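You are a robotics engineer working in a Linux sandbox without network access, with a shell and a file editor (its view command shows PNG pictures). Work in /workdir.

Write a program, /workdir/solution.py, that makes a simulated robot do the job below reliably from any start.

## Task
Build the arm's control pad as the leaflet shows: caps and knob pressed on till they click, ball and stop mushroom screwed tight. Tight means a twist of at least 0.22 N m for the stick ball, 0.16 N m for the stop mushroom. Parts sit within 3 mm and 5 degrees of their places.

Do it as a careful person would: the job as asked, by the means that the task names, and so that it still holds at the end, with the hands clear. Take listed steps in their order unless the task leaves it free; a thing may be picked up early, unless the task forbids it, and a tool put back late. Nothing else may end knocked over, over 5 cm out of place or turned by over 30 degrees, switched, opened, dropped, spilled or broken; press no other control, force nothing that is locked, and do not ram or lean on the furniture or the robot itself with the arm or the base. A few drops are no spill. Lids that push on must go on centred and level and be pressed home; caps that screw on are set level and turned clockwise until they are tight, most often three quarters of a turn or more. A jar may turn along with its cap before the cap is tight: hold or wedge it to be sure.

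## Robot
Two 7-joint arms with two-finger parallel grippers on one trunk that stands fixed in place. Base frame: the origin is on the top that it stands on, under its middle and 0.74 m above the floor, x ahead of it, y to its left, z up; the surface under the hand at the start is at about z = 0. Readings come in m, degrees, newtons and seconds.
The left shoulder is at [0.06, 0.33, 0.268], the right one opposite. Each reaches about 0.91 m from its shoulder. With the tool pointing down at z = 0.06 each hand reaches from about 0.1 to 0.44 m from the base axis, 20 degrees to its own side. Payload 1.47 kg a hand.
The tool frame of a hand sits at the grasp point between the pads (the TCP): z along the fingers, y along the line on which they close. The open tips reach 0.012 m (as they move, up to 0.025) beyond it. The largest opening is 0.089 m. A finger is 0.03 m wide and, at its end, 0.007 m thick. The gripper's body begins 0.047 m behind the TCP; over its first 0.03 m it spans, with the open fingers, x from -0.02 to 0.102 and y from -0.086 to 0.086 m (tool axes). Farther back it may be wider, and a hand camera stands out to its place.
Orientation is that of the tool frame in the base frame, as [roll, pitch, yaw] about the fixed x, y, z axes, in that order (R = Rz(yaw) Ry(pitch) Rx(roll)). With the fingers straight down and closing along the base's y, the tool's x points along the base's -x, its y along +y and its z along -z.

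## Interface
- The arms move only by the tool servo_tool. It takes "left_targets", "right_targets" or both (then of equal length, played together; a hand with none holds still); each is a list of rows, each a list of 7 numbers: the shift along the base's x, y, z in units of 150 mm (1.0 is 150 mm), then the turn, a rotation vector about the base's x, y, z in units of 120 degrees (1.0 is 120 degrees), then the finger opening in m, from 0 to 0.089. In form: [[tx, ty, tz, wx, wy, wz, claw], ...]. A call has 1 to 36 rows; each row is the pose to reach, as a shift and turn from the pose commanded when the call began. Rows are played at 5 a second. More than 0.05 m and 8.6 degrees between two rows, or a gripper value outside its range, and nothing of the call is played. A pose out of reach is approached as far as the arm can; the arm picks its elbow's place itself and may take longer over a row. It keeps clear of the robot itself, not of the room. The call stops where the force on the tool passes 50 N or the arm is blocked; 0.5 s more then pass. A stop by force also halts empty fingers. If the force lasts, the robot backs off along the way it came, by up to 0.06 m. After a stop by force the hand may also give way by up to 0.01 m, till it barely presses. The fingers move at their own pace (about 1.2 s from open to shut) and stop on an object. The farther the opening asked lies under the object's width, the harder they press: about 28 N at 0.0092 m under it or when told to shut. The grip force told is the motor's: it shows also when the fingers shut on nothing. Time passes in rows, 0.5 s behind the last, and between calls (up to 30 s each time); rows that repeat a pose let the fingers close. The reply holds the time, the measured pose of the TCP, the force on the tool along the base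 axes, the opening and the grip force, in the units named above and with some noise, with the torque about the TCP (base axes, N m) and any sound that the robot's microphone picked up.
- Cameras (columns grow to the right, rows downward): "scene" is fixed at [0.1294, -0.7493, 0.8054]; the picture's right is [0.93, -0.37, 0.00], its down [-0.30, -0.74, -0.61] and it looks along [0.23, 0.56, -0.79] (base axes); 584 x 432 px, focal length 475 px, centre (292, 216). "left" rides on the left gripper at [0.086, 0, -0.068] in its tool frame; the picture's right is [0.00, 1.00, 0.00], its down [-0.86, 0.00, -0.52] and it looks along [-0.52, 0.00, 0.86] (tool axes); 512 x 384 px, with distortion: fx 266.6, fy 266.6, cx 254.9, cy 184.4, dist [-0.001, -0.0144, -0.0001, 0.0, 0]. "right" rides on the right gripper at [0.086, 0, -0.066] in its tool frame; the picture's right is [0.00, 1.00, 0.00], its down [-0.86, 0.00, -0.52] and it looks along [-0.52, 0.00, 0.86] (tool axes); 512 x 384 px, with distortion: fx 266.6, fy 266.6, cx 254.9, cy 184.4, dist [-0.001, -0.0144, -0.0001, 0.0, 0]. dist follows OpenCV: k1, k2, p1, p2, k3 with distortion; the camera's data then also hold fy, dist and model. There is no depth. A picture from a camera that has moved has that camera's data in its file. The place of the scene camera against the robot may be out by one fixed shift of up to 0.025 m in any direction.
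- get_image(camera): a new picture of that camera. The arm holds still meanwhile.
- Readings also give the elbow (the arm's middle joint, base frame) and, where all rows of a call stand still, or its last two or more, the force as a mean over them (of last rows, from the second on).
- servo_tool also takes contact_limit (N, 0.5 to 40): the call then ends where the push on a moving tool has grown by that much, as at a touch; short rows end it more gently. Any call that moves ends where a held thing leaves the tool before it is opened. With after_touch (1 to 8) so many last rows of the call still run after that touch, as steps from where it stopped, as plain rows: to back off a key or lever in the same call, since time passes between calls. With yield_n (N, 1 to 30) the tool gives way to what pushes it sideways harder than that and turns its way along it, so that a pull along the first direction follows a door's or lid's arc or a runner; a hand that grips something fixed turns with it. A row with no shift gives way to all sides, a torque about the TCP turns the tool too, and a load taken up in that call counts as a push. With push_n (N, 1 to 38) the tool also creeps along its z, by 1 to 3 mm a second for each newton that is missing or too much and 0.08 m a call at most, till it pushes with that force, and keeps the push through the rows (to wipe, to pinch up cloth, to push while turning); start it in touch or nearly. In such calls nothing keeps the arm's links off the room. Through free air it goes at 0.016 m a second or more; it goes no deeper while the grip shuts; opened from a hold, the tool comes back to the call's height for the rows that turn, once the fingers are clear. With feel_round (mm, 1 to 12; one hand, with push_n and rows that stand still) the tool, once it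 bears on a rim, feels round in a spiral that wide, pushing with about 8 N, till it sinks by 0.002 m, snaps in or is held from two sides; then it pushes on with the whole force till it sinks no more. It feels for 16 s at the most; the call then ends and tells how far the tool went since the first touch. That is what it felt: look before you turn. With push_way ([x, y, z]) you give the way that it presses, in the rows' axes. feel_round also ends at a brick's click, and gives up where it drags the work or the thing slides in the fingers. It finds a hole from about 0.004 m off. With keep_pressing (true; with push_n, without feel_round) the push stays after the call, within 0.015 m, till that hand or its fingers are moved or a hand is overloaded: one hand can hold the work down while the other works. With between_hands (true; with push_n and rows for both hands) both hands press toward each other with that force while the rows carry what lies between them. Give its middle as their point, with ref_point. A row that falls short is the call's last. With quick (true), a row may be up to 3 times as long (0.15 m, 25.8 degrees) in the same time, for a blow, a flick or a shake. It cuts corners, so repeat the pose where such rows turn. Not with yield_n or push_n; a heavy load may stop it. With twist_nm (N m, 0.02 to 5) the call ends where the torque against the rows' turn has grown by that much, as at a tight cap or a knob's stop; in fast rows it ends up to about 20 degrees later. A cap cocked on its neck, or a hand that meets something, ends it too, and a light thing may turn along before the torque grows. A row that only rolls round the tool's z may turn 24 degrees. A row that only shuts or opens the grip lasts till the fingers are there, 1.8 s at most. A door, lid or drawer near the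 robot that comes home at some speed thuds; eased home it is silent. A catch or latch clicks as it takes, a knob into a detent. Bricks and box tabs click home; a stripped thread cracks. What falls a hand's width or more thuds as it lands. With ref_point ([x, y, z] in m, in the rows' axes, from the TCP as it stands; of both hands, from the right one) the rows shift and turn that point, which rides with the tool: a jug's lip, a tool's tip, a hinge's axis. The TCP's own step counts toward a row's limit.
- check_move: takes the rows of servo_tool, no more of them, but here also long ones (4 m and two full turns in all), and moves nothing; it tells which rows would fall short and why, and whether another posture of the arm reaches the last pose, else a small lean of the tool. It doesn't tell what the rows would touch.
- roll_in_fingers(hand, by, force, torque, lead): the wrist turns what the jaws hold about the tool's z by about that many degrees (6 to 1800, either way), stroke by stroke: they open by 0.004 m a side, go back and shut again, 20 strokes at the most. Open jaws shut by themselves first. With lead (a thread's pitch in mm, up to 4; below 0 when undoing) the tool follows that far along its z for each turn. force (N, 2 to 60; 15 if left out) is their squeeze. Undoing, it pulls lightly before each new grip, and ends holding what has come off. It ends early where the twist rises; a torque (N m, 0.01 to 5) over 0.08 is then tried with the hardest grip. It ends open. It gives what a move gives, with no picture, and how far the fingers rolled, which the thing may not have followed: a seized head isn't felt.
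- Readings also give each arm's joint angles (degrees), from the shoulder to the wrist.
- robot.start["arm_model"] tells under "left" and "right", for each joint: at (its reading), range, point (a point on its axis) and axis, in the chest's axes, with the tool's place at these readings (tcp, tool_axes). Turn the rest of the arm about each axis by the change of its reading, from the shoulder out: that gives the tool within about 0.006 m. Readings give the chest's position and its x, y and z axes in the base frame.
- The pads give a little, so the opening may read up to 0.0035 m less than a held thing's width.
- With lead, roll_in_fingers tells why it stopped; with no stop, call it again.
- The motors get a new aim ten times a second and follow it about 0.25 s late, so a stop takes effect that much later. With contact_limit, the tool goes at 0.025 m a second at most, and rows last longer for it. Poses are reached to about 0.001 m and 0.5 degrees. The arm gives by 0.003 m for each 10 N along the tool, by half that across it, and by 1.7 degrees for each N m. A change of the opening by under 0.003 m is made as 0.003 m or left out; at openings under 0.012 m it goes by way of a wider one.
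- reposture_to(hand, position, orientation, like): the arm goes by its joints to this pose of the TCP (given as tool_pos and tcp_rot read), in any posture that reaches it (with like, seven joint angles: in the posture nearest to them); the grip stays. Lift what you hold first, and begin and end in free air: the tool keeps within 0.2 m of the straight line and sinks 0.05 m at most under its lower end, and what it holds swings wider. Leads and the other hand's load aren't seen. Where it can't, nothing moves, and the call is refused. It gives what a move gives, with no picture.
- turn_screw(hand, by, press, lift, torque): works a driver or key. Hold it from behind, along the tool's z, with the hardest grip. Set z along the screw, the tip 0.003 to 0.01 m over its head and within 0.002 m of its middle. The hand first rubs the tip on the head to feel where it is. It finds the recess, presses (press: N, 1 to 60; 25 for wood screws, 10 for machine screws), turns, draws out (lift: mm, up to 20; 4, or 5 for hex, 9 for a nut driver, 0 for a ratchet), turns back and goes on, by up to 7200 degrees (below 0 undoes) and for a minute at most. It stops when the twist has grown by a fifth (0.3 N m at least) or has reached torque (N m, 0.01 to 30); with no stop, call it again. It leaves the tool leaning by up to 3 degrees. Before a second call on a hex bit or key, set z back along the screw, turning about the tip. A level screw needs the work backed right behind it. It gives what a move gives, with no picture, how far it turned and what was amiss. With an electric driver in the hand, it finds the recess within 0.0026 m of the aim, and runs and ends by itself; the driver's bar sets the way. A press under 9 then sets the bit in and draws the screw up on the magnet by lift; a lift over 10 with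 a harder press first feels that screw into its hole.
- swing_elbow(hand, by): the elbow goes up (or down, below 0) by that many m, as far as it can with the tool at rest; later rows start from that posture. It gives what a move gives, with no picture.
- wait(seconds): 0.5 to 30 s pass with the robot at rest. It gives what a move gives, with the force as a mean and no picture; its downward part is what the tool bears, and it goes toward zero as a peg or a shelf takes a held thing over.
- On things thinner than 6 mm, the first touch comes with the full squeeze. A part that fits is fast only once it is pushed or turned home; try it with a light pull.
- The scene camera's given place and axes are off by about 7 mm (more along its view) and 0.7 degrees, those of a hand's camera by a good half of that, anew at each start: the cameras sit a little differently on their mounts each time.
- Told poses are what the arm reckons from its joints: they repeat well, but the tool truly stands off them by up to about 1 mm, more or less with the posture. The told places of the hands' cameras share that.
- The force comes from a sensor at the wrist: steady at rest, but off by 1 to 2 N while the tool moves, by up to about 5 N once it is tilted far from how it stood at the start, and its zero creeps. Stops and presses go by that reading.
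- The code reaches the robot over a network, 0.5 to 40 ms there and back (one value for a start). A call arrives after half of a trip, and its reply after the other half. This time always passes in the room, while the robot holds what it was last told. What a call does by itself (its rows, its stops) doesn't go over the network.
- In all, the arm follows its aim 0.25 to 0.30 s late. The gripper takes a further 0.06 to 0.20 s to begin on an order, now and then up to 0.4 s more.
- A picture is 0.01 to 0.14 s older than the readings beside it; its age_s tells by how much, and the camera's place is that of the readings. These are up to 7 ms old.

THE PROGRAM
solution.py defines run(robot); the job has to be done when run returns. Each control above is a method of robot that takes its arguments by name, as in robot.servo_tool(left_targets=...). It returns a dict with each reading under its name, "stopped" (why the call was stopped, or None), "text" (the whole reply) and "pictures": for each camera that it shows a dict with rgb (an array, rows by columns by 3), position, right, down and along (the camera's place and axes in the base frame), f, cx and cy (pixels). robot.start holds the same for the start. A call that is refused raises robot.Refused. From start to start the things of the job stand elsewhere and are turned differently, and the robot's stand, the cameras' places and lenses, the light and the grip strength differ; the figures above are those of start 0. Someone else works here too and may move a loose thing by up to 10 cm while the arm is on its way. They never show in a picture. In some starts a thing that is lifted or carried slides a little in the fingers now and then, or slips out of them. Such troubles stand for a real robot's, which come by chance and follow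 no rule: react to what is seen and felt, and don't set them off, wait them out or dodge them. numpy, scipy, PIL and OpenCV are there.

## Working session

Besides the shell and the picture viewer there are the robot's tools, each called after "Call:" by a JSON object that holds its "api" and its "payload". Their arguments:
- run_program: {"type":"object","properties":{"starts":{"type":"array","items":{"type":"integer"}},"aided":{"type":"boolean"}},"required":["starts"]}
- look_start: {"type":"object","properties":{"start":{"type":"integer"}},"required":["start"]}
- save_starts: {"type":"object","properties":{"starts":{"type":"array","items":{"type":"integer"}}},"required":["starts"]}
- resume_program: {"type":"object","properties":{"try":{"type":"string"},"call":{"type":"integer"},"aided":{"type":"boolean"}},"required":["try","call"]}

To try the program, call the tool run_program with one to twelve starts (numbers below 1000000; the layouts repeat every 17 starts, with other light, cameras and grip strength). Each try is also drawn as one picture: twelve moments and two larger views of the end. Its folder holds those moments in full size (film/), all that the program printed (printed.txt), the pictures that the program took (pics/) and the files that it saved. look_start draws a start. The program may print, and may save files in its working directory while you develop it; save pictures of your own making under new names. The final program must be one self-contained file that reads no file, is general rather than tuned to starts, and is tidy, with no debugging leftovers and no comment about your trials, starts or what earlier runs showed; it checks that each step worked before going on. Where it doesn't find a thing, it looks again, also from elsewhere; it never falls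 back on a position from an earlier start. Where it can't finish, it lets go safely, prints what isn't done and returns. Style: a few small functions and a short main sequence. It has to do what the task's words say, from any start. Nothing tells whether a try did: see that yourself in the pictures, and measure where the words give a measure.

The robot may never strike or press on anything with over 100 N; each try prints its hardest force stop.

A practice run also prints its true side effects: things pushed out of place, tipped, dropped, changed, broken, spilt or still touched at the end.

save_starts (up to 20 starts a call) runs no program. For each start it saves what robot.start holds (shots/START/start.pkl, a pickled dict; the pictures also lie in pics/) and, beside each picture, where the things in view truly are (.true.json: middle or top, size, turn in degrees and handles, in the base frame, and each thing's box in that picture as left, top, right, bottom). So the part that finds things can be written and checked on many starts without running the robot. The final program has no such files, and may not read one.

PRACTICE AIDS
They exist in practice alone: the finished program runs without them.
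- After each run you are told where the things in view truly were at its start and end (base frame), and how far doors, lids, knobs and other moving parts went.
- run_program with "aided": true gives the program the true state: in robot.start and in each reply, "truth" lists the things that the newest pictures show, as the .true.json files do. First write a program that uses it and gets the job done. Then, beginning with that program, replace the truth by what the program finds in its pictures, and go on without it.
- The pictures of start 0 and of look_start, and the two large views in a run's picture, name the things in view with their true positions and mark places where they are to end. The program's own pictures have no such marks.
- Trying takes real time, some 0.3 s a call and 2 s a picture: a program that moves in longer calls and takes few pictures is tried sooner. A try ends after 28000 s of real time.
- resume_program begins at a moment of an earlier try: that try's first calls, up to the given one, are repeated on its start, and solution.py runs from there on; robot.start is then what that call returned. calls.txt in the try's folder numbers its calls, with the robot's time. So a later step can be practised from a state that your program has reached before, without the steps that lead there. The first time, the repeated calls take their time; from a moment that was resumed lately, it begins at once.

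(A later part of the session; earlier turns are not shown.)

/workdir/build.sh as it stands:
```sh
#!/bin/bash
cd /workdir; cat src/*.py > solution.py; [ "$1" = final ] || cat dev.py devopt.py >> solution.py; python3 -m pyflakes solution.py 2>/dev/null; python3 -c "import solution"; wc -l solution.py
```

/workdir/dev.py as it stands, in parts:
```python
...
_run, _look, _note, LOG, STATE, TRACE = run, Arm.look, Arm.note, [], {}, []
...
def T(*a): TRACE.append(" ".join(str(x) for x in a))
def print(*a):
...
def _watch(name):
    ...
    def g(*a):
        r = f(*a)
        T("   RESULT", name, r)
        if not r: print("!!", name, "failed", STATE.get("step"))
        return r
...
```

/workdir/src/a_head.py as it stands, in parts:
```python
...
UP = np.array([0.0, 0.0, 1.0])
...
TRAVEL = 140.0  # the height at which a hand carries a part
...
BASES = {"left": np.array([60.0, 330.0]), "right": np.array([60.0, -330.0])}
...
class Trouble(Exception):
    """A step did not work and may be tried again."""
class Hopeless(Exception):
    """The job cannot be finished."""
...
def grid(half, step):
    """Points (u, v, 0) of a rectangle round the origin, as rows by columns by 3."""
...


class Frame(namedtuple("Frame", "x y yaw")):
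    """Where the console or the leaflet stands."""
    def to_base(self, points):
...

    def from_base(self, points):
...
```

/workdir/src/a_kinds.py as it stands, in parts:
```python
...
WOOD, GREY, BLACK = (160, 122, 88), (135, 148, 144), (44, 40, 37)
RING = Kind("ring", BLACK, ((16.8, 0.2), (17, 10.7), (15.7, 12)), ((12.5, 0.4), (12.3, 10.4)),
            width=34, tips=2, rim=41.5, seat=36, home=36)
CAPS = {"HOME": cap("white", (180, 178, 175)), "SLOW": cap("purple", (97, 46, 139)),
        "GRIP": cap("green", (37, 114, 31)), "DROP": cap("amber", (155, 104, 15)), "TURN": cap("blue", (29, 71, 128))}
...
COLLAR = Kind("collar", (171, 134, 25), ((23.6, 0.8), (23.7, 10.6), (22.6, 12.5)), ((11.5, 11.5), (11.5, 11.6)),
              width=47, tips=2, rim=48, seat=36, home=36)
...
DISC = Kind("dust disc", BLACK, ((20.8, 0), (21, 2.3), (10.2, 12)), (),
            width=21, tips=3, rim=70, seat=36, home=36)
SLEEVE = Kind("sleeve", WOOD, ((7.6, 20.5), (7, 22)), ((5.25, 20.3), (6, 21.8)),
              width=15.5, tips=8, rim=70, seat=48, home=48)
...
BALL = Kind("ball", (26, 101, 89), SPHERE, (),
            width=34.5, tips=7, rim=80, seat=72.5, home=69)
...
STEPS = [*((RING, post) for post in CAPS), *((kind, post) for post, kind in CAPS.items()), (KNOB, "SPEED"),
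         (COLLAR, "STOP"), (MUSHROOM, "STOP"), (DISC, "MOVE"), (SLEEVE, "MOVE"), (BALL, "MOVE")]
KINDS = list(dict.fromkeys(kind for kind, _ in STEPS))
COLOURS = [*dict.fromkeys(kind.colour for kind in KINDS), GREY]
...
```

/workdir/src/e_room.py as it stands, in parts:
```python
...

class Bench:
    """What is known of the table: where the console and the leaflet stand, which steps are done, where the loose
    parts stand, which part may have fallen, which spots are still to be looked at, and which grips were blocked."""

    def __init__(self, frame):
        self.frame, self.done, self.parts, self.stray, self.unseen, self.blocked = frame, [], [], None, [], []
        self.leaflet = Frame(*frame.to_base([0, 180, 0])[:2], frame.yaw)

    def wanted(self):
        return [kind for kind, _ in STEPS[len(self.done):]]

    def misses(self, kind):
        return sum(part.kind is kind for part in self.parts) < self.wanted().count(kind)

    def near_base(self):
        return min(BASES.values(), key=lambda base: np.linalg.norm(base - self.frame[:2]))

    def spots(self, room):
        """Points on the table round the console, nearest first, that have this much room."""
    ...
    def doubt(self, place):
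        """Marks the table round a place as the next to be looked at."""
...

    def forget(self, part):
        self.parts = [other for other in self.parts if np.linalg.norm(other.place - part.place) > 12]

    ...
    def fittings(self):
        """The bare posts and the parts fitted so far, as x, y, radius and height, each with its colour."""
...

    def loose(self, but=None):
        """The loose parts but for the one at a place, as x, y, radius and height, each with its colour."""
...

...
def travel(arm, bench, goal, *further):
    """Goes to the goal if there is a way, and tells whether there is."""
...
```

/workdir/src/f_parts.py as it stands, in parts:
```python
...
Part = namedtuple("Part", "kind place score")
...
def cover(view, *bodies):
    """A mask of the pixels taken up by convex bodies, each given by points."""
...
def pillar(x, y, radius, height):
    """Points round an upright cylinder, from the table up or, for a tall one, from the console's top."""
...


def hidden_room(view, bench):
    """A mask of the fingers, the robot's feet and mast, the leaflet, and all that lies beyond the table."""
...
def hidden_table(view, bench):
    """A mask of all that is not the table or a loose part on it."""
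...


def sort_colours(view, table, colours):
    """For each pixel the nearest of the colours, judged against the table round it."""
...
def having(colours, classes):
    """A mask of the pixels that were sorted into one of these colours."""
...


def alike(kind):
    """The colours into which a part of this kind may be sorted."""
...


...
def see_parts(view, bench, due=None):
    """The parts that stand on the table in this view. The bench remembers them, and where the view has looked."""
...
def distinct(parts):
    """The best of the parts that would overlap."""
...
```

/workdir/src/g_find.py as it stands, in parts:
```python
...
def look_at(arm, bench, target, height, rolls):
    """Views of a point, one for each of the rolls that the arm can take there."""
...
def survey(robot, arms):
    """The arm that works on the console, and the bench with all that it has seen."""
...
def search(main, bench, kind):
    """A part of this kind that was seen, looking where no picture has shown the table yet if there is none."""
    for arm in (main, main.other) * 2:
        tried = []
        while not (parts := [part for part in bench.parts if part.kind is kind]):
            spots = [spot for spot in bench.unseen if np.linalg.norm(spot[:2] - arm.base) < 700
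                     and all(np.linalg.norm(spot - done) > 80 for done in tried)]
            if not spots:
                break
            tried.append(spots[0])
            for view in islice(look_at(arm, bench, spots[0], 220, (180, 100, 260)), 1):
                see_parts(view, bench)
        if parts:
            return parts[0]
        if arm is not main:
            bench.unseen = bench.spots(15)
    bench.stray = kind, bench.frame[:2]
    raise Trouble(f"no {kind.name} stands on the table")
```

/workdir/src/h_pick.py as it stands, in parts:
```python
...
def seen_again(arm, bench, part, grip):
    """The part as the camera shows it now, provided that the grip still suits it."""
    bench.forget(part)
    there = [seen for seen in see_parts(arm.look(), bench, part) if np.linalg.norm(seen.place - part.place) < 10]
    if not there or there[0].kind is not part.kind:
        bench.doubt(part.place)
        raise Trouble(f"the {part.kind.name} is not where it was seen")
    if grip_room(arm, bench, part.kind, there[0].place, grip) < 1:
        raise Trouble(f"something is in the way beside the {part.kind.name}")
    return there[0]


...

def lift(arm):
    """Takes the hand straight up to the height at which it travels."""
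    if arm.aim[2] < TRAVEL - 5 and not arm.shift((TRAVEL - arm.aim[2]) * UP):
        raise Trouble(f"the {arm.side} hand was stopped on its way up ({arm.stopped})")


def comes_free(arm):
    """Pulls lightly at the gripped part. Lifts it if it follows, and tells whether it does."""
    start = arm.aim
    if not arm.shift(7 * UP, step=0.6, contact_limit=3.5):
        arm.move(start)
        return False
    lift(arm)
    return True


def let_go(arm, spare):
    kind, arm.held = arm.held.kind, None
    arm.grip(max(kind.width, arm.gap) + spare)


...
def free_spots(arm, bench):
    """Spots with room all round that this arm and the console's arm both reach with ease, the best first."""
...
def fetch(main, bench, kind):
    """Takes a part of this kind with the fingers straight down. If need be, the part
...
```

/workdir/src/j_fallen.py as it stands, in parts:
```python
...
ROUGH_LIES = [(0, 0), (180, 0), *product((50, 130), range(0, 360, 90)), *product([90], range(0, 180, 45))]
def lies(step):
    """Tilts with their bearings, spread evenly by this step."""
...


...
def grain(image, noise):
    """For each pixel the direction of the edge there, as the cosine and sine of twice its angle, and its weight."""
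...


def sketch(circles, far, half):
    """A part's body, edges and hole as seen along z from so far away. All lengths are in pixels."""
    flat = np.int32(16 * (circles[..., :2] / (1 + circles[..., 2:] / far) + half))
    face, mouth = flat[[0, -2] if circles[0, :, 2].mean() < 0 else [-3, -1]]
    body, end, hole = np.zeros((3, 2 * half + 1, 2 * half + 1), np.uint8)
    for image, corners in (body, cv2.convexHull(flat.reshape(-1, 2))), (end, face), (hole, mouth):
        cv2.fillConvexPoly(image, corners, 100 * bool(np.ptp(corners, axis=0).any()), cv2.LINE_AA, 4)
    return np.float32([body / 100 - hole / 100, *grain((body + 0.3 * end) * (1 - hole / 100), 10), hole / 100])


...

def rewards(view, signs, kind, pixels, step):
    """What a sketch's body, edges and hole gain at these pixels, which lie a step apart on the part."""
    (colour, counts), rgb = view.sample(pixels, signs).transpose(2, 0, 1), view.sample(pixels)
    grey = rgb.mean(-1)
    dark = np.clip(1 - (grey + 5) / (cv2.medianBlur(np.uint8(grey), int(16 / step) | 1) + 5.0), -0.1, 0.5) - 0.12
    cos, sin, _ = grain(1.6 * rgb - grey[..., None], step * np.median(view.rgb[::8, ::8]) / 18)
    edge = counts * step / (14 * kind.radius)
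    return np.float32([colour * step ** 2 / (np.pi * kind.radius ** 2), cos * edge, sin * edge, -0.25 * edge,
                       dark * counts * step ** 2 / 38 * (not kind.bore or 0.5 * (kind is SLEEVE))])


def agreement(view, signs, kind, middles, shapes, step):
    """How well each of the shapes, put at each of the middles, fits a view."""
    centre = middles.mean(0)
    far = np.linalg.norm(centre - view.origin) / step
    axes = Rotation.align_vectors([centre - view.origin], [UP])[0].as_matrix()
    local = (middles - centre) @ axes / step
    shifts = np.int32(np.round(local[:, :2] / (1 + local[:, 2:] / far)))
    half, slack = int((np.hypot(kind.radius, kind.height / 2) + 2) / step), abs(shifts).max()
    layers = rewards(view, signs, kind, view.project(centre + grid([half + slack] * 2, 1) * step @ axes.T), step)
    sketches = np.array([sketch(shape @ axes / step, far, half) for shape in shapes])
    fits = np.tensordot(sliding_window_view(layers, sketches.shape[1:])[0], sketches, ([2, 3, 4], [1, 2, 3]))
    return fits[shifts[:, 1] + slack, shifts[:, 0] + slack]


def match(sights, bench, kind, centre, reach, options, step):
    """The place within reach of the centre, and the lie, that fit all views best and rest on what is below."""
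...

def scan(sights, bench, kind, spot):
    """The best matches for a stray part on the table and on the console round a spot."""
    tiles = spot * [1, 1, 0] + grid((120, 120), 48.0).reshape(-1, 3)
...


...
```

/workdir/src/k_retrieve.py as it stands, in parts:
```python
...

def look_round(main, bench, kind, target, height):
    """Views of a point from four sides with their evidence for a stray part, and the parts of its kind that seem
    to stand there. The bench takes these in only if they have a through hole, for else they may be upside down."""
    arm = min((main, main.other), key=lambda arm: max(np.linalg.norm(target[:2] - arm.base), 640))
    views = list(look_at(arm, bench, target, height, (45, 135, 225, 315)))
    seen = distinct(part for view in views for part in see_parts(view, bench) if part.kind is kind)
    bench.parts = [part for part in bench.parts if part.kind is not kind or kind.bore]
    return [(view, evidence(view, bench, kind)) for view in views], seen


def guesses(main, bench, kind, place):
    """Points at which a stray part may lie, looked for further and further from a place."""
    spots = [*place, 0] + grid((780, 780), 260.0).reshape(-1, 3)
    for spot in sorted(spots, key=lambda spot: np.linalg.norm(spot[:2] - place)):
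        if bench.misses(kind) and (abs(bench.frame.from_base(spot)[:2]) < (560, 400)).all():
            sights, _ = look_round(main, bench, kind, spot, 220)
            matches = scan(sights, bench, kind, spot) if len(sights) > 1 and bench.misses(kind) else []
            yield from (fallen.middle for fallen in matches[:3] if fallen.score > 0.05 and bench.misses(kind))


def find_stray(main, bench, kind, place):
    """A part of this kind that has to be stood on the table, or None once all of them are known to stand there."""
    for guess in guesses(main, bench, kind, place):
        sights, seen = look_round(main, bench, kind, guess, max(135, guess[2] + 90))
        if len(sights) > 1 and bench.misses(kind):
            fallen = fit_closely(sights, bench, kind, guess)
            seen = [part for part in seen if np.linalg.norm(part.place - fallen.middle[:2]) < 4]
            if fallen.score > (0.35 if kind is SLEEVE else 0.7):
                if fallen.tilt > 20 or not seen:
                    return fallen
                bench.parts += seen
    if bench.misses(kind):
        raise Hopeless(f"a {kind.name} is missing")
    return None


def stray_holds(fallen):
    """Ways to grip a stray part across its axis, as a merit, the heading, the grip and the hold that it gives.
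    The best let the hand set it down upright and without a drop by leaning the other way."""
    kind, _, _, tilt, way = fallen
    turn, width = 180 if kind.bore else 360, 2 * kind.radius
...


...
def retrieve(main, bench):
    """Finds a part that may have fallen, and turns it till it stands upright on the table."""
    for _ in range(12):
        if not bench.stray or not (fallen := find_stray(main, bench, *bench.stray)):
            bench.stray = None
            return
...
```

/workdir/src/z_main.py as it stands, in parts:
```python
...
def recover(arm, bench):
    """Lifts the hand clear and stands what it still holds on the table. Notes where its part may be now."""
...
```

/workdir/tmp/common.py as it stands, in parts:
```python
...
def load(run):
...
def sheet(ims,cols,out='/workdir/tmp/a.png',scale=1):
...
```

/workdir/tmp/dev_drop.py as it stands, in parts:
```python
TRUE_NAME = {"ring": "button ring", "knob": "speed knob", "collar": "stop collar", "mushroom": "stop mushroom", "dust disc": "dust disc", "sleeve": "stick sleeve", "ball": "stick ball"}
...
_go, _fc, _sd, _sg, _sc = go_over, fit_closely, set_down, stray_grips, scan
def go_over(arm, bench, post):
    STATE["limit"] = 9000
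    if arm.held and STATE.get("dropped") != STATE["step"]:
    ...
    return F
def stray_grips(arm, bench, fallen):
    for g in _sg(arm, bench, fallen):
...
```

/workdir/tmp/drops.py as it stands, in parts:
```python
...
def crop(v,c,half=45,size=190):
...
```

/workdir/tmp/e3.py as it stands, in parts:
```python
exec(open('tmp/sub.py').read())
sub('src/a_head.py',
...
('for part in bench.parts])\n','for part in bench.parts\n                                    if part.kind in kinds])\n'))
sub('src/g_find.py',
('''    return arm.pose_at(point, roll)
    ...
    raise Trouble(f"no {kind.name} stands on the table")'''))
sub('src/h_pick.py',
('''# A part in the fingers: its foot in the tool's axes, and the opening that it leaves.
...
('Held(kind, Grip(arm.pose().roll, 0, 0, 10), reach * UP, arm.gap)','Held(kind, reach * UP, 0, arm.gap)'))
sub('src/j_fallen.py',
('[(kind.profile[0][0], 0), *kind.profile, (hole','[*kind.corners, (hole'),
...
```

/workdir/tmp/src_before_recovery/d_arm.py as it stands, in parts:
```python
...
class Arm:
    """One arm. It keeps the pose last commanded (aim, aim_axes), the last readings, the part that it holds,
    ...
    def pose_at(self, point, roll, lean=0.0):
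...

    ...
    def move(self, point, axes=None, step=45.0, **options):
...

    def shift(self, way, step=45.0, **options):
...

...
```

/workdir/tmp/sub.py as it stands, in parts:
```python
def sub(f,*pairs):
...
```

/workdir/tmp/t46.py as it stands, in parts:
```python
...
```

```bash
cd /workdir; export OMP_NUM_THREADS=1; grep -E "SCAN|PRINT|LOOK.*(look_at)" runs/046_start701/trace.txt | cut -c1-200 | grep -v LOOK | head -30; cat > tmp/t51.py <<'EOF'
exec(open('/workdir/tmp/drops.py').read())
V,f=load(sys.argv[1]); a,b=eval(sys.argv[2]); c=f.to_base(eval(sys.argv[3])); W=[v for v in V if a<=v.call<=b]
print([v.call for v in W])
sheet([crop(v,c,float(sys.argv[4]) if len(sys.argv)>4 else 60,240)[0] for v in W],4)
EOF
python3 tmp/t51.py 046_start701 "(135,152)" "[62,-128,17]"
```

```text
PRINT > ['heard: thud'] at [ 50.  21. 140.]
PRINT DROP ring way
PRINT Trying again: the ring is no longer in the fingers.
PRINT !! sits_on failed ('ring', 'SLOW')
   SCAN [50. 22.  0.] 4 [(0.22, [-44.0, 128.0, 9.0]), (0.05, [1.0, 23.0, 43.0]), (-0.23, [-35.0, 127.0, 16.0])]
PRINT fit 0.5 [-43 128  10] t15 true 0 e120
PRINT fit 0.2 [ 1 25 42] t0 true 0 e4
   SCAN [308.  52.   0.] 4 [(0.36, [234.0, 164.0, 18.0]), (0.08, [345.0, -50.0, 7.0]), (0.08, [344.0, -48.0, 7.0])]
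PRINT fit 0.7 [234 166  17] t15 true 0 e111
PRINT fit 0.2 [345 -48   6] t0 true 0 e150
PRINT fit 0.2 [345 -49   6] t0 true 0 e151
   SCAN [  81. -237.    0.] 4 [(0.18, [61.0, -133.0, 16.0]), (0.03, [-40.0, -174.0, 7.0]), (0.0, [114.0, -246.0, 16.0])]
PRINT fit 0.2 [  62 -128   17] t90 true 90 e0
   SCAN [ 19. 280.   0.] 3 [(0.01, [128.0, 250.0, 16.0]), (0.01, [68.0, 245.0, 16.0]), (0.01, [5.0, 242.0, 16.0])]
   SCAN [-208.   -9.    0.] 4 [(-0.11, [-103.0, 123.0, 25.0]), (-0.29, [-109.0, 91.0, 63.0]), (-0.32, [-75.0, -114.0, 65.0])]
   SCAN [ 339. -206.    0.] 4 [(-0.25, [344.0, -85.0, 29.0]), (-0.27, [349.0, -84.0, 29.0]), (-0.36, [225.0, -258.0, 29.0])]
   SCAN [277. 311.   0.] 2 [(0.18, [162.0, 291.0, 18.0]), (0.12, [162.0, 267.0, 16.0]), (0.11, [158.0, 323.0, 18.0])]
PRINT fit 0.2 [162 267  18] t60 true 0 e225
PRINT Trying again: the ring is not where it was seen.
PRINT refused reposture_to it found no way there; nothing moved [ 86.  10.  -0. 106.  -0.  64.  80.] [0.1  0.19 0.22] from [77. 22. -1. 72.  1. 86. 80.]
PRINT refused reposture_to it found no way there; nothing moved [ 58.  12.  30. 106.  -6.  64.  85.] [0.1  0.19 0.22] from [77. 22. -1. 72.  1. 86. 80.]
PRINT Trying again: the ring is not where it was seen.
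PRINT Trying again: no ring stands on the table.
PRINT Trying again: the ring is not where it was seen.
PRINT Trying again: the ring is not where it was seen.
PRINT Trying again: no ring stands on the table.
PRINT Trying again: the ring is not where it was seen.
PRINT Trying again: no ring stands on the table.
PRINT Trying again: the ring is not where it was seen.
PRINT Trying again: no ring stands on the table.
[137, 139, 141, 143, 146, 148, 150, 152]
```

View /workdir/tmp/a.png

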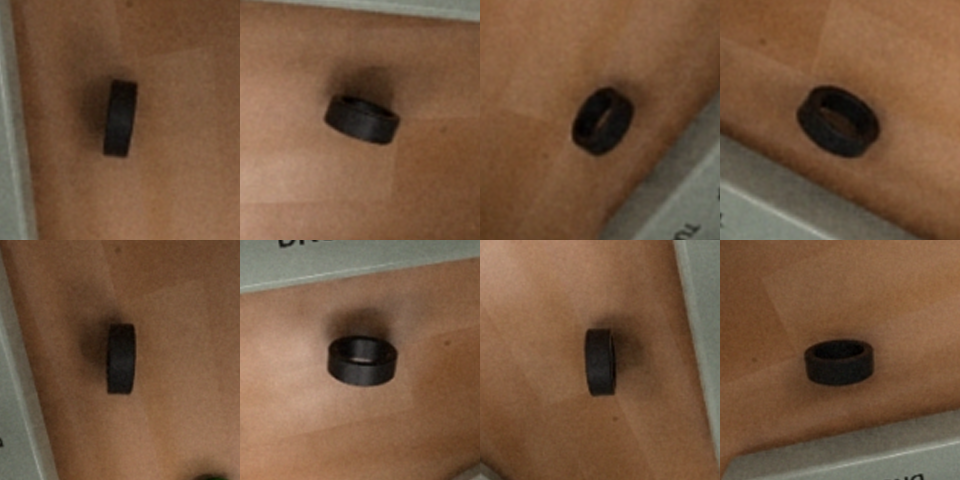

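```bash
cd /workdir; export OMP_NUM_THREADS=1; cat > tmp/e4.py <<'EOF'
exec(open('tmp/sub.py').read())
sub('src/h_pick.py',
(('def lift(','def let_go'),'''def lift(arm):
    """Takes the hand up to the height at which it travels: back along its fingers, unless they lean far."""
    way = arm.aim_axes[:, 2] / arm.aim_axes[2, 2] if arm.aim_axes[2, 2] < -0.85 else UP
    if arm.aim[2] < TRAVEL - 5 and not arm.shift((TRAVEL - arm.aim[2]) * way):
        raise Trouble(f"the {arm.side} hand was stopped on its way up ({arm.stopped})")


def comes_free(arm):
    """Pulls lightly at the gripped part. Lifts it if it follows, and tells whether it does."""
    start = arm.aim
    if not arm.shift(7 * UP, step=0.6, contact_limit=3.5):
        arm.move(start)
        return False
    arm.shift(30 * UP, step=3, contact_limit=5)
    lift(arm)
    return True


'''),
('''        bench.doubt(part.place)
        raise Trouble(f"the {part.kind.name} is not where it was seen")''','''        bench.stray = part.kind, part.place
        raise Trouble(f"the {part.kind.name} is not where it was seen")'''),
('''        bench.doubt(part.place)
        raise Trouble(f"the fingers did not shut''','''        bench.stray = kind, part.place
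        raise Trouble(f"the fingers did not shut'''))
sub('src/j_fallen.py',
(('def sketch(','def rewards'),'''def sketch(kind, circles, far, half):
    """A part's body, edges and hole as seen along z from so far away. All lengths are in pixels."""
    def filled(corners):
        image = np.zeros((2 * half + 1, 2 * half + 1), np.uint8)
        return cv2.fillConvexPoly(image, corners, 100 * bool(np.ptp(corners, axis=0).any()), cv2.LINE_AA, 4) / 100

    flat = np.int32(16 * (circles[..., :2] / (1 + circles[..., 2:] / far) + half))
    end, hole, far_hole = map(filled, flat[[0, -2, -1] if circles[0, :, 2].mean() < 0 else [-3, -1, -2]])
    solid = filled(cv2.convexHull(flat.reshape(-1, 2))) * (1 - hole * (far_hole if kind in (RING, COLLAR) else 1))
    return np.float32([solid, *grain(solid * (1 + 0.3 * (end - hole)), 0.1), hole])


def evidence(view, bench, kind, but):
    """For each pixel whether its colour speaks for a stray part of this kind or against it, and whether it counts.
    Things known to stand there don't count, but for the one at a place."""
    table = hidden_table(view, bench) < 0.5
    colours = sort_colours(view, table | (table.mean() < 0.005), COLOURS)
    own = having(colours, alike(kind)) & (kind is not SLEEVE)
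    signs = np.select([own, having(colours, [WOOD, GREY])], [1, -1], -0.3) * (kind is not SLEEVE)
    known = bench.fittings() | bench.loose(but)
    like, unlike = (cover(view, *(pillar(*shape) for shape in known if (known[shape] in alike(kind)) == same))
                    for same in (True, False))
    counts = np.maximum(1 - unlike, cv2.dilate(np.float32(own), np.ones((7, 7)))) * (1 - like)
    counts *= 1 - hidden_room(view, bench)
    return np.float32(np.dstack([signs * counts, counts]))


'''),
('sketch(shape @ axes','sketch(kind, shape @ axes'),
(('def scan(',None),'''def scan(views, bench, kind, spot):
    """The middles of the best matches for a stray part on the table and on the console round a spot."""
    sights, middles = [(view, evidence(view, bench, kind, None)) for view in views], []
    found = [match(sights, bench, kind, tile + (floor + 19) * UP, (24, 24, 12), ROUGH_LIES, 1.5)
             for tile in spot + grid((120, 120), 48.0).reshape(-1, 3)
             for floor in set(bench.floor(tile + grid((24, 24), 24.0)).flat)]
    for fallen in sorted(found, key=lambda fallen: -fallen.score):
        if fallen.score > 0.05 and all(np.linalg.norm(fallen.middle - middle) > 25 for middle in middles):
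            middles.append(fallen.middle)
    return middles[:3]


def fit_closely(views, bench, kind, guess):
    sights = [(view, evidence(view, bench, kind, guess[:2])) for view in views]
    rough = match(sights, bench, kind, guess, (11, 11, 11), lies(30), 1.2)
    return match(sights, bench, kind, rough.middle, (4, 4, 5), lies(15), 0.7)
'''))
sub('src/k_retrieve.py',
(('def look_round(','def stray_holds'),'''def look_round(main, bench, kind, target, height):
    """Views of a point from four sides, and the parts in the colour of a missing one that seem to stand there.
    The bench takes in no new part of that kind, for it may be upside down or on its side."""
    arm = min((main, main.other), key=lambda arm: max(np.linalg.norm(target[:2] - arm.base), 640))
    known = [part for part in bench.parts if part.kind is kind]
    views = list(look_at(arm, bench, target, height, (45, 135, 225, 315)))
    seen = distinct(part for view in views for part in see_parts(view, bench) if part.kind.colour in alike(kind))
    bench.parts = known + [part for part in bench.parts if part.kind is not kind]
    return views, [part for part in seen if all(np.linalg.norm(part.place - other.place) > 12 for other in known)]


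def guesses(main, bench, kind, place):
    """Points at which a stray part may lie, looked for further and further from a place."""
    spots = [*place, 0] + grid((780, 780), 260.0).reshape(-1, 3)
    for spot in sorted(spots, key=lambda spot: np.linalg.norm(spot[:2] - place)):
        if (abs(bench.frame.from_base(spot)[:2]) < (560, 400)).all():
            views, seen = look_round(main, bench, kind, spot, 220)
            yield from (np.r_[part.place, 12] for part in seen if part.kind is kind)
            yield from scan(views, bench, kind, spot) if len(views) > 1 else ()
            yield from (np.r_[part.place, 12] for part in seen if part.kind is not kind)


def find_stray(main, bench, kind, place):
    """A part of this kind that has to be stood on the table, or None once all of them are known to stand there."""
    for guess in guesses(main, bench, kind, place):
        views, seen = look_round(main, bench, kind, guess, max(135, guess[2] + 90))
        rivals = {kind, *(part.kind for part in bench.parts if np.linalg.norm(part.place - guess[:2]) < 12)}
        fits = [fit_closely(views, bench, rival, guess) for rival in rivals if len(views) > 1]
        fallen = max(fits, key=lambda fit: fit.score, default=None)
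        if fallen and fallen.kind is kind and fallen.score > (0.35 if kind is SLEEVE else 0.55):
            bench.forget(Part(kind, fallen.middle[:2], 0))
            seen = [part for part in seen if part.kind is kind and np.linalg.norm(part.place - fallen.middle[:2]) < 4]
            if not seen or 20 < fallen.tilt < (160 if kind.bore else 200):
                return fallen
            bench.parts += seen
            if not bench.misses(kind):
                return None
    raise Hopeless(f"a {kind.name} is missing")


'''),
('''        if not bench.stray or not (fallen := find_stray(main, bench, *bench.stray)):
''','''        if not (bench.stray and bench.misses(bench.stray[0]) and (fallen := find_stray(main, bench, *bench.stray))):
'''))
EOF
python3 tmp/e4.py; ./build.sh final; grep -n "doubt" src/*.py
sed -i 's/fit_closely(\[(v,evidence(v,B,K)) for v in d\[.N.\]\],/fit_closely(d["N"],/' tmp/t46.py; python3 tmp/t46.py "[0,4,6,10,12,15,17,23,24,28,29,36,38,39,45,47,54,56,57,58,63,66,73,74,75,78,80]"
cat > tmp/t52.py <<'EOF'
exec(open('/workdir/tmp/drops.py').read())
V,f=load('046_start701'); B=Bench(f); B.leaflet=Frame(*V[-1].extra['leaflet']); B.done=STEPS[:1]
for (a,b),c in (((145,152),[62,-128,17]),((82,89),[-43,128,10]),((109,116),[234,166,12]),((91,98),[1,25,42])):
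    W=[v for v in V if a<=v.call<=b]; c=f.to_base(c); print(len(W),[(p.kind.name,round(p.score,2)) for v in W for p in see_parts(v,B) if np.linalg.norm(p.place-c[:2])<15])
    for K in (RING,DISC,CAPS['SLOW'],CAPS['TURN'],CAPS['GRIP'],BALL): r=fit_closely(W,B,K,c); print('  ',K.name,round(r.score,2),r.tilt,end='')
    print()
EOF
python3 tmp/t52.py
```

```text
1577 solution.py
src/e_room.py:60:    def doubt(self, place):
src/h_pick.py:171:    bench.doubt(parts[0].place)
0 white  t26>30 s1.42 e1.0; 4 blue c t0>0 s2.25 e1.2; 6 collar t44>45 s1.97 e1.4; 10 ball t133>135 s1.72 e0.8; 12 collar t20>15 s2.25 e0.8; 15 sleeve t0>180 s1.02 e1.9; 17 ring t0>0 s1.17 e1.3; 23 knob t0>0 s1.96 e0.8; 24 collar t0>0 s2.34 e1.7; 28 ring t12>15 s1.29 e1.1; 29 white  t90>90 s0.84 e0.8; 36 sleeve t90>90 s0.48 e4.1 BAD; 38 ring t13>15 s0.98 e0.6; 39 white  t180>180 s1.37 e1.1; 45 mushro t180>180 s2.19 e0.7; 47 sleeve t0>165 s1.61 e3.2; 54 sleeve t0>180 s1.32 e2.0; 56 ring t0>0 s1.19 e0.8; 57 ring t0>0 s1.09 e1.4; 58 white  t138>135 s0.86 e1.7; 63 mushro t56>60 s1.49 e1.7; 66 mushro t56>60 s1.11 e1.4; 73 ring t0>0 s1.14 e0.7; 74 ring t12>0 s1.05 e2.5; 75 white  t0>0 s1.22 e0.8; 78 mushro t145>150 s2.31 e1.6; 80 sleeve t0>180 s1.14 e1.6
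1 bad 24
4 []
   ring 1.05 90   dust disc 0.29 90   purple cap -0.14 90   blue cap -0.14 90   green cap -0.14 90   ball -0.39 135
4 [('white cap', np.float64(0.82)), ('white cap', np.float64(0.86)), ('white cap', np.float64(0.87)), ('white cap', np.float64(0.95))]
   ring 0.54 15   dust disc -0.16 45   purple cap 0.52 0   blue cap 0.52 0   green cap 0.52 0   ball -0.14 0
4 [('ball', np.float64(0.99)), ('ball', np.float64(0.82)), ('ball', np.float64(0.92)), ('ball', np.float64(1.0))]
   ring 0.93 15   dust disc 0.13 30   purple cap 0.68 15   blue cap 0.68 15   green cap 0.68 15   ball 1.68 15
4 []
   ring 0.17 0   dust disc 0.02 15   purple cap 0.11 180   blue cap 0.11 180   green cap 0.11 180   ball -0.05 0
```

```bash
cd /workdir; export OMP_NUM_THREADS=1; cat > tmp/e5.py <<'EOF'
exec(open('tmp/sub.py').read())
sub('src/e_room.py',
(('class Bench:','    def wanted'),'''class Bench:
    """What is known of the table."""

    def __init__(self, frame):
        self.frame, self.leaflet = frame, Frame(*frame.to_base([0, 180, 0])[:2], frame.yaw)
        self.done, self.parts = [], []  # the steps that are done, and the loose parts that stand upright
        self.unseen, self.doubted = [], []  # spots still to be looked at, and places where a part was not to be had
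        self.blocked = []  # grips that failed, with their places
        self.stray, self.lost = None, []  # the kind and last place of a part that may have fallen, and kinds not found

'''),
(('    def doubt(','    def forget'),'''    def doubt(self, part):
        """Marks the table round a part as the next to be looked at. The second time, the part counts as stray."""
        if any(np.linalg.norm(place - part.place) < 20 for place in self.doubted):
            self.stray = part.kind, part.place
        near = [spot for spot in self.spots(15) if np.linalg.norm(spot[:2] - part.place) < 130]
        self.unseen = sorted(near, key=lambda spot: np.linalg.norm(spot[:2] - part.place)) + self.unseen
        self.doubted.append(part.place)

'''))
sub('src/h_pick.py',
('bench.stray = part.kind, part.place','bench.doubt(part)'),('bench.stray = kind, part.place','bench.doubt(part)'),('bench.doubt(parts[0].place)','bench.doubt(parts[0])'))
sub('src/g_find.py',
('''    raise Trouble(f"no {kind.name} stands''','''    raise (Hopeless if kind in bench.lost else Trouble)(f"no {kind.name} stands'''))
sub('src/k_retrieve.py',
('''    raise Hopeless(f"a {kind.name} is missing")
''','''    bench.lost.append(kind)
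    return None
'''),
('or None once all of them are known to stand there."""','or None if all stand there or none is found."""'))
s=open('tmp/dev_drop.py').read()
s=s[:s.index('def fit_closely')]+'''def fit_closely(views, bench, kind, centre):
    f = _fc(views, bench, kind, centre); name = TRUE_NAME.get(kind.name, "button cap")
    ts = [t for e in LOG[-len(views):] for t in e["truth"] or [] if t["name"] == name]
    t = min(ts, key=lambda t: np.linalg.norm(np.array(t["centre"]) * 1000 - f.middle), default=None)
    e = t and np.linalg.norm(np.array(t['centre']) * 1000 - f.middle)
    (print if kind is bench.stray[0] else T)(f"fit {f.score:.1f}", "" if kind is bench.stray[0] else "RIVAL " + kind.name, bench.frame.from_base(f.middle).round().astype(int), f"t{f.tilt}", *((f"true {t['tilt']} e{e:.0f}",) if t and e < 20 else ()))
    return f
def scan(views, bench, kind, spot):
    F = _sc(views, bench, kind, spot)
    T("   SCAN", bench.frame.from_base(spot).round(), len(views), [bench.frame.from_base(f).round().tolist() for f in F])
    return F
'''+s[s.index('def stray_grips'):]
s=s.replace('STATE["limit"] = 9000','STATE["limit"] = 3200')
open('tmp/dev_drop.py','w').write(s)
EOF
python3 tmp/e5.py; cp tmp/dev_drop.py devopt.py; sed -i 's/        if not r: print("!!"/        if not r and name != "sits_on": print("!!"/' dev.py; ./build.sh; sed -n '/DROP ring/,/STEP/p' runs/046_start700/trace.txt | grep -v "      J\|LOOK\|look_at" | cut -c1-190 | head -60
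```

```text
1706 solution.py
PRINT DROP ring way
76 106 r go_over/drop_it/grip F [  0.3 -37.2 112.6] f [ 0.1  0.1 -0. ] tz -0.02 g 18.7 tilt 0.0  right joints allow a turn about the tool's z of: [210.0, -230.0]
PRINT Trying again: the ring is no longer in the fingers.
77 108 r sits_on/go_over/go_over T [ -0.1 -36.9 140.3] f [-0.   0.2 -0.1] tz -0.01 g 18.7 tilt 0.1  
   FIT sits_on ring shift(tool) [ 1.6  -2.77 -0.  ] in tool [  1.47  -2.56 104.3 ] share 0.21
   RESULT sits_on False
PRINT !! sits_on failed ('ring', 'GRIP')
   SCAN [  0. -38.   0.] 4 [(0.46, [-5.0, 39.0, 43.0]), (0.22, [-5.0, 34.0, 48.0]), (0.0, [52.0, 22.0, 43.0])]
PRINT fit 0.7 [-6 41 47] t165 true 30 e2
   GRIP right Grip(roll=195, lean=0, shift=-7, spare=16) roll 189 upright -15 foot [-8.53  0.   24.72]
97 150 r retrieve/take_stray T [ -8.   48.6 139.7] f [ 0.1  0.  -0.1] tz -0.01 g 88.5 tilt 0.1  
98 151 r retrieve/take_stray/grip T [ -8.   48.6 139.6] f [ 0.2  0.1 -0.2] tz -0.01 g 49.5 tilt 0.1  right joints allow a turn about the tool's z of: [230.0, -210.0]
99 156 r retrieve/take_stray T [-7.8 48.1 66.5] f [0.1 0.  0.2] tz -0.02 g 49.5 tilt 0.1 contact=4  right joints allow a turn about the tool's z of: [180.0, -170.0]
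100 157 r retrieve/take_stray/grip T [-7.9 48.2 66.5] f [-0.1  0.2  0.1] tz -0.01 g 34.0 tilt 0.1  right joints allow a turn about the tool's z of: [180.0, -170.0]
101 160 r retrieve/take_stray/comes_free F [-5.3 39.6 48.9] f [ 0.  -0.1 -0.1] tz -0.01 g 34.0 tilt 0.0 contact=3.5  right joints allow a turn about the tool's z of: [190.0, -170.0]
102 161 r take_stray/comes_free/lift F [ -5.3  39.3 115.5] f [ 0.1 -0.1 -0.2] tz -0.01 g 34.0 tilt 0.1  right joints allow a turn about the tool's z of: [230.0, -210.0]
103 163 r retrieve/set_down/set_down F [268.8  -2.1 113.9] f [-0.4  0.3  0.2] tz 0.0 g 34.0 tilt 14.6  
104 170 r retrieve/set_down/set_down F [269.3  -2.1   9.6] f [-0.5  0.5  0.2] tz 0.0 g 34.0 tilt 14.7 contact=5  right joints allow a turn about the tool's z of: [210.0, -220.0]
105 172 r retrieve/set_down/set_down F [269.4  -1.8   2.1] f [-0.   0.7  1.5] tz 0.0 g 34.0 tilt 14.7 contact=2.5 row 10 (): touch by as much as was asked; the commanded pose now lies  right
106 173 r set_down/let_go/grip T [269.7   0.2  28.2] f [-0.3  0.2  0.3] tz 0.01 g 49.5 tilt 14.7  right joints allow a turn about the tool's z of: [240.0, -220.0]
107 175 r set_down/set_down/lift T [269.7  -0.8 139.8] f [-0.4  0.3  0.1] tz 0.01 g 49.5 tilt 14.7  right joints allow a turn about the tool's z of: [230.0, -210.0]
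   SET ring upright -15 lean -15 [269.  -2.   0.]
117 195 r fetch/take_any/hover T [184.2  62.4 139.5] f [ 0.  -0.2  0. ] tz -0.01 g 88.7 tilt 0.1  
118 196 r take_any/hover/grip T [184.2  62.4 139.5] f [ 0.  -0.2  0.1] tz 0.0 g 55.5 tilt 0.1  right joints allow a turn about the tool's z of: [120.0, -240.0]
120 198 r fetch/take_any/take T [184.3  62.4  63.4] f [ 0.1 -0.1  0.1] tz 0.0 g 55.5 tilt 0.0  right joints allow a turn about the tool's z of: [110.0, -230.0]
122 201 r fetch/take_any/take T [184.2  62.5  26.7] f [-0.2 -0.1 -0. ] tz -0.01 g 55.5 tilt 0.0 contact=5  right joints allow a turn about the tool's z of: [120.0, -280.0]
123 202 r take_any/take/grip T [184.2  62.5  26.8] f [-0.2 -0.1  0.2] tz -0.01 g 34.0 tilt 0.1  right joints allow a turn about the tool's z of: [120.0, -280.0]
124 204 r take_any/take/lift F [185.3  62.3 114. ] f [ 0.1 -0.2 -0.2] tz -0.01 g 34.0 tilt 0.1  right joints allow a turn about the tool's z of: [120.0, -240.0]
125 207 r go_over/go_over F [ -0.5 -37.3 113.2] f [ 0.1 -0.  -0.1] tz -0.01 g 34.0 tilt 0.1  
   FIT check_hold ring shift(tool) [-0.37  0.19 -0.  ] in tool [-0.04  0.19 26.8 ] share 0.82
127 209 r  F [  0.4 -36.4  50.9] f [ 0.   0.1 -0. ] tz -0.01 g 34.0 tilt 0.1  right joints allow a turn about the tool's z of: [300.0, -140.0]
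128 210 r  F [ -0.2 -37.4  44.9] f [-0.1  0.1  0. ] tz 0.0 g 34.0 tilt 0.0  right joints allow a turn about the tool's z of: [290.0, -140.0]
129 211 r  F [  0.3 -36.7  42.9] f [ 0.   0.1 -0.1] tz -0.01 g 34.0 tilt 0.1  right joints allow a turn about the tool's z of: [290.0, -140.0]
130 212 r  F [  0.4 -36.8  41.7] f [ 0.  0. -0.] tz 0.0 g 34.0 tilt 0.0  right joints allow a turn about the tool's z of: [290.0, -140.0]
131 212 r  F [ -0.2 -37.1  39.7] f [-0.8  0.5 -0. ] tz 0.0 g 34.0 tilt 0.1  right joints allow a turn about the tool's z of: [290.0, -140.0]
132 214 r  F [ -0.2 -37.2  38.7] f [-0.1  0.3 -0.1] tz 0.0 g 34.0 tilt 0.1  right joints allow a turn about the tool's z of: [290.0, -140.0]
133 214 r  F [ -0.2 -36.9  37.3] f [ 0.1  0.1 -0.2] tz 0.0 g 34.0 tilt 0.1  right joints allow a turn about the tool's z of: [290.0, -140.0]
134 216 r  F [  0.  -37.   35.7] f [0.1 0.1 2.3] tz -0.02 g 34.0 tilt 0.0  right joints allow a turn about the tool's z of: [290.0, -140.0]
135 217 r fasten/let_go/grip T [ -0.1 -37.2  62.4] f [0.1 0.1 0.1] tz -0.01 g 44.0 tilt 0.0  right joints allow a turn about the tool's z of: [290.0, -140.0]
136 218 r fasten/lift T [ -0.1 -37.5 140.4] f [ 0.   0.1 -0.3] tz -0.01 g 44.0 tilt 0.1  right joints allow a turn about the tool's z of: [300.0, -150.0]
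   RESULT fasten True
137 219 r sits_on/go_over/go_over T [ -0.2 -37.5 140.3] f [ 0.   0.1 -0.2] tz -0.01 g 44.0 tilt 0.0  
   FIT sits_on ring shift(tool) [ 0.4  -0.09  0.  ] in tool [  0.48   0.13 104.3 ] share 0.72
   RESULT sits_on True
==== STEP ring DROP [ 356.72 -299.18  -90.1 ]
```

```bash
cd /workdir; export OMP_NUM_THREADS=1; cat > tmp/dev_topple.py <<'EOF'
CHANCE = lambda kind: 0
def _run(robot):
    STATE["limit"] = 1500
    arms = [Arm(robot, side) for side in BASES]; arms[0].other, arms[1].other = arms[::-1]
    arm, bench = survey(robot, arms)
    rng = np.random.default_rng(int(robot.start["pictures"]["scene"]["rgb"].astype(np.int64).sum()))
    kinds = [BALL, *(KINDS[i] for i in rng.permutation([1, rng.integers(2, 6), 6, 8, 9, 10, rng.choice([0, 7])]))]
    for kind in kinds:
        try:
            STATE["step"] = (kind.name, ""); T("==== STEP", kind.name); fetch(arm, bench, kind)
            for spot, roll in product(free_spots(arm, bench)[:20:2], (180, 90, 270)):
                goal = arm.pose_at(np.r_[spot, 150], roll, -rng.uniform(80, 110))
                if travel(arm, bench, goal, goal._replace(height=85)): break
            arm.shift(-65 * UP, step=4, contact_limit=5); let_go(arm, 16); lift(arm)
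            print("==", kind.name); bench.stray = kind, spot
            retrieve(arm, bench)
        except (Trouble, Hopeless, arm.robot.Refused) as e:
            print("trouble", kind.name, str(e)[:70])
            for each in arms: recover(each, bench)
EOF
cat tmp/dev_drop.py tmp/dev_topple.py > devopt.py; ./build.sh
```

```text
1725 solution.py
```

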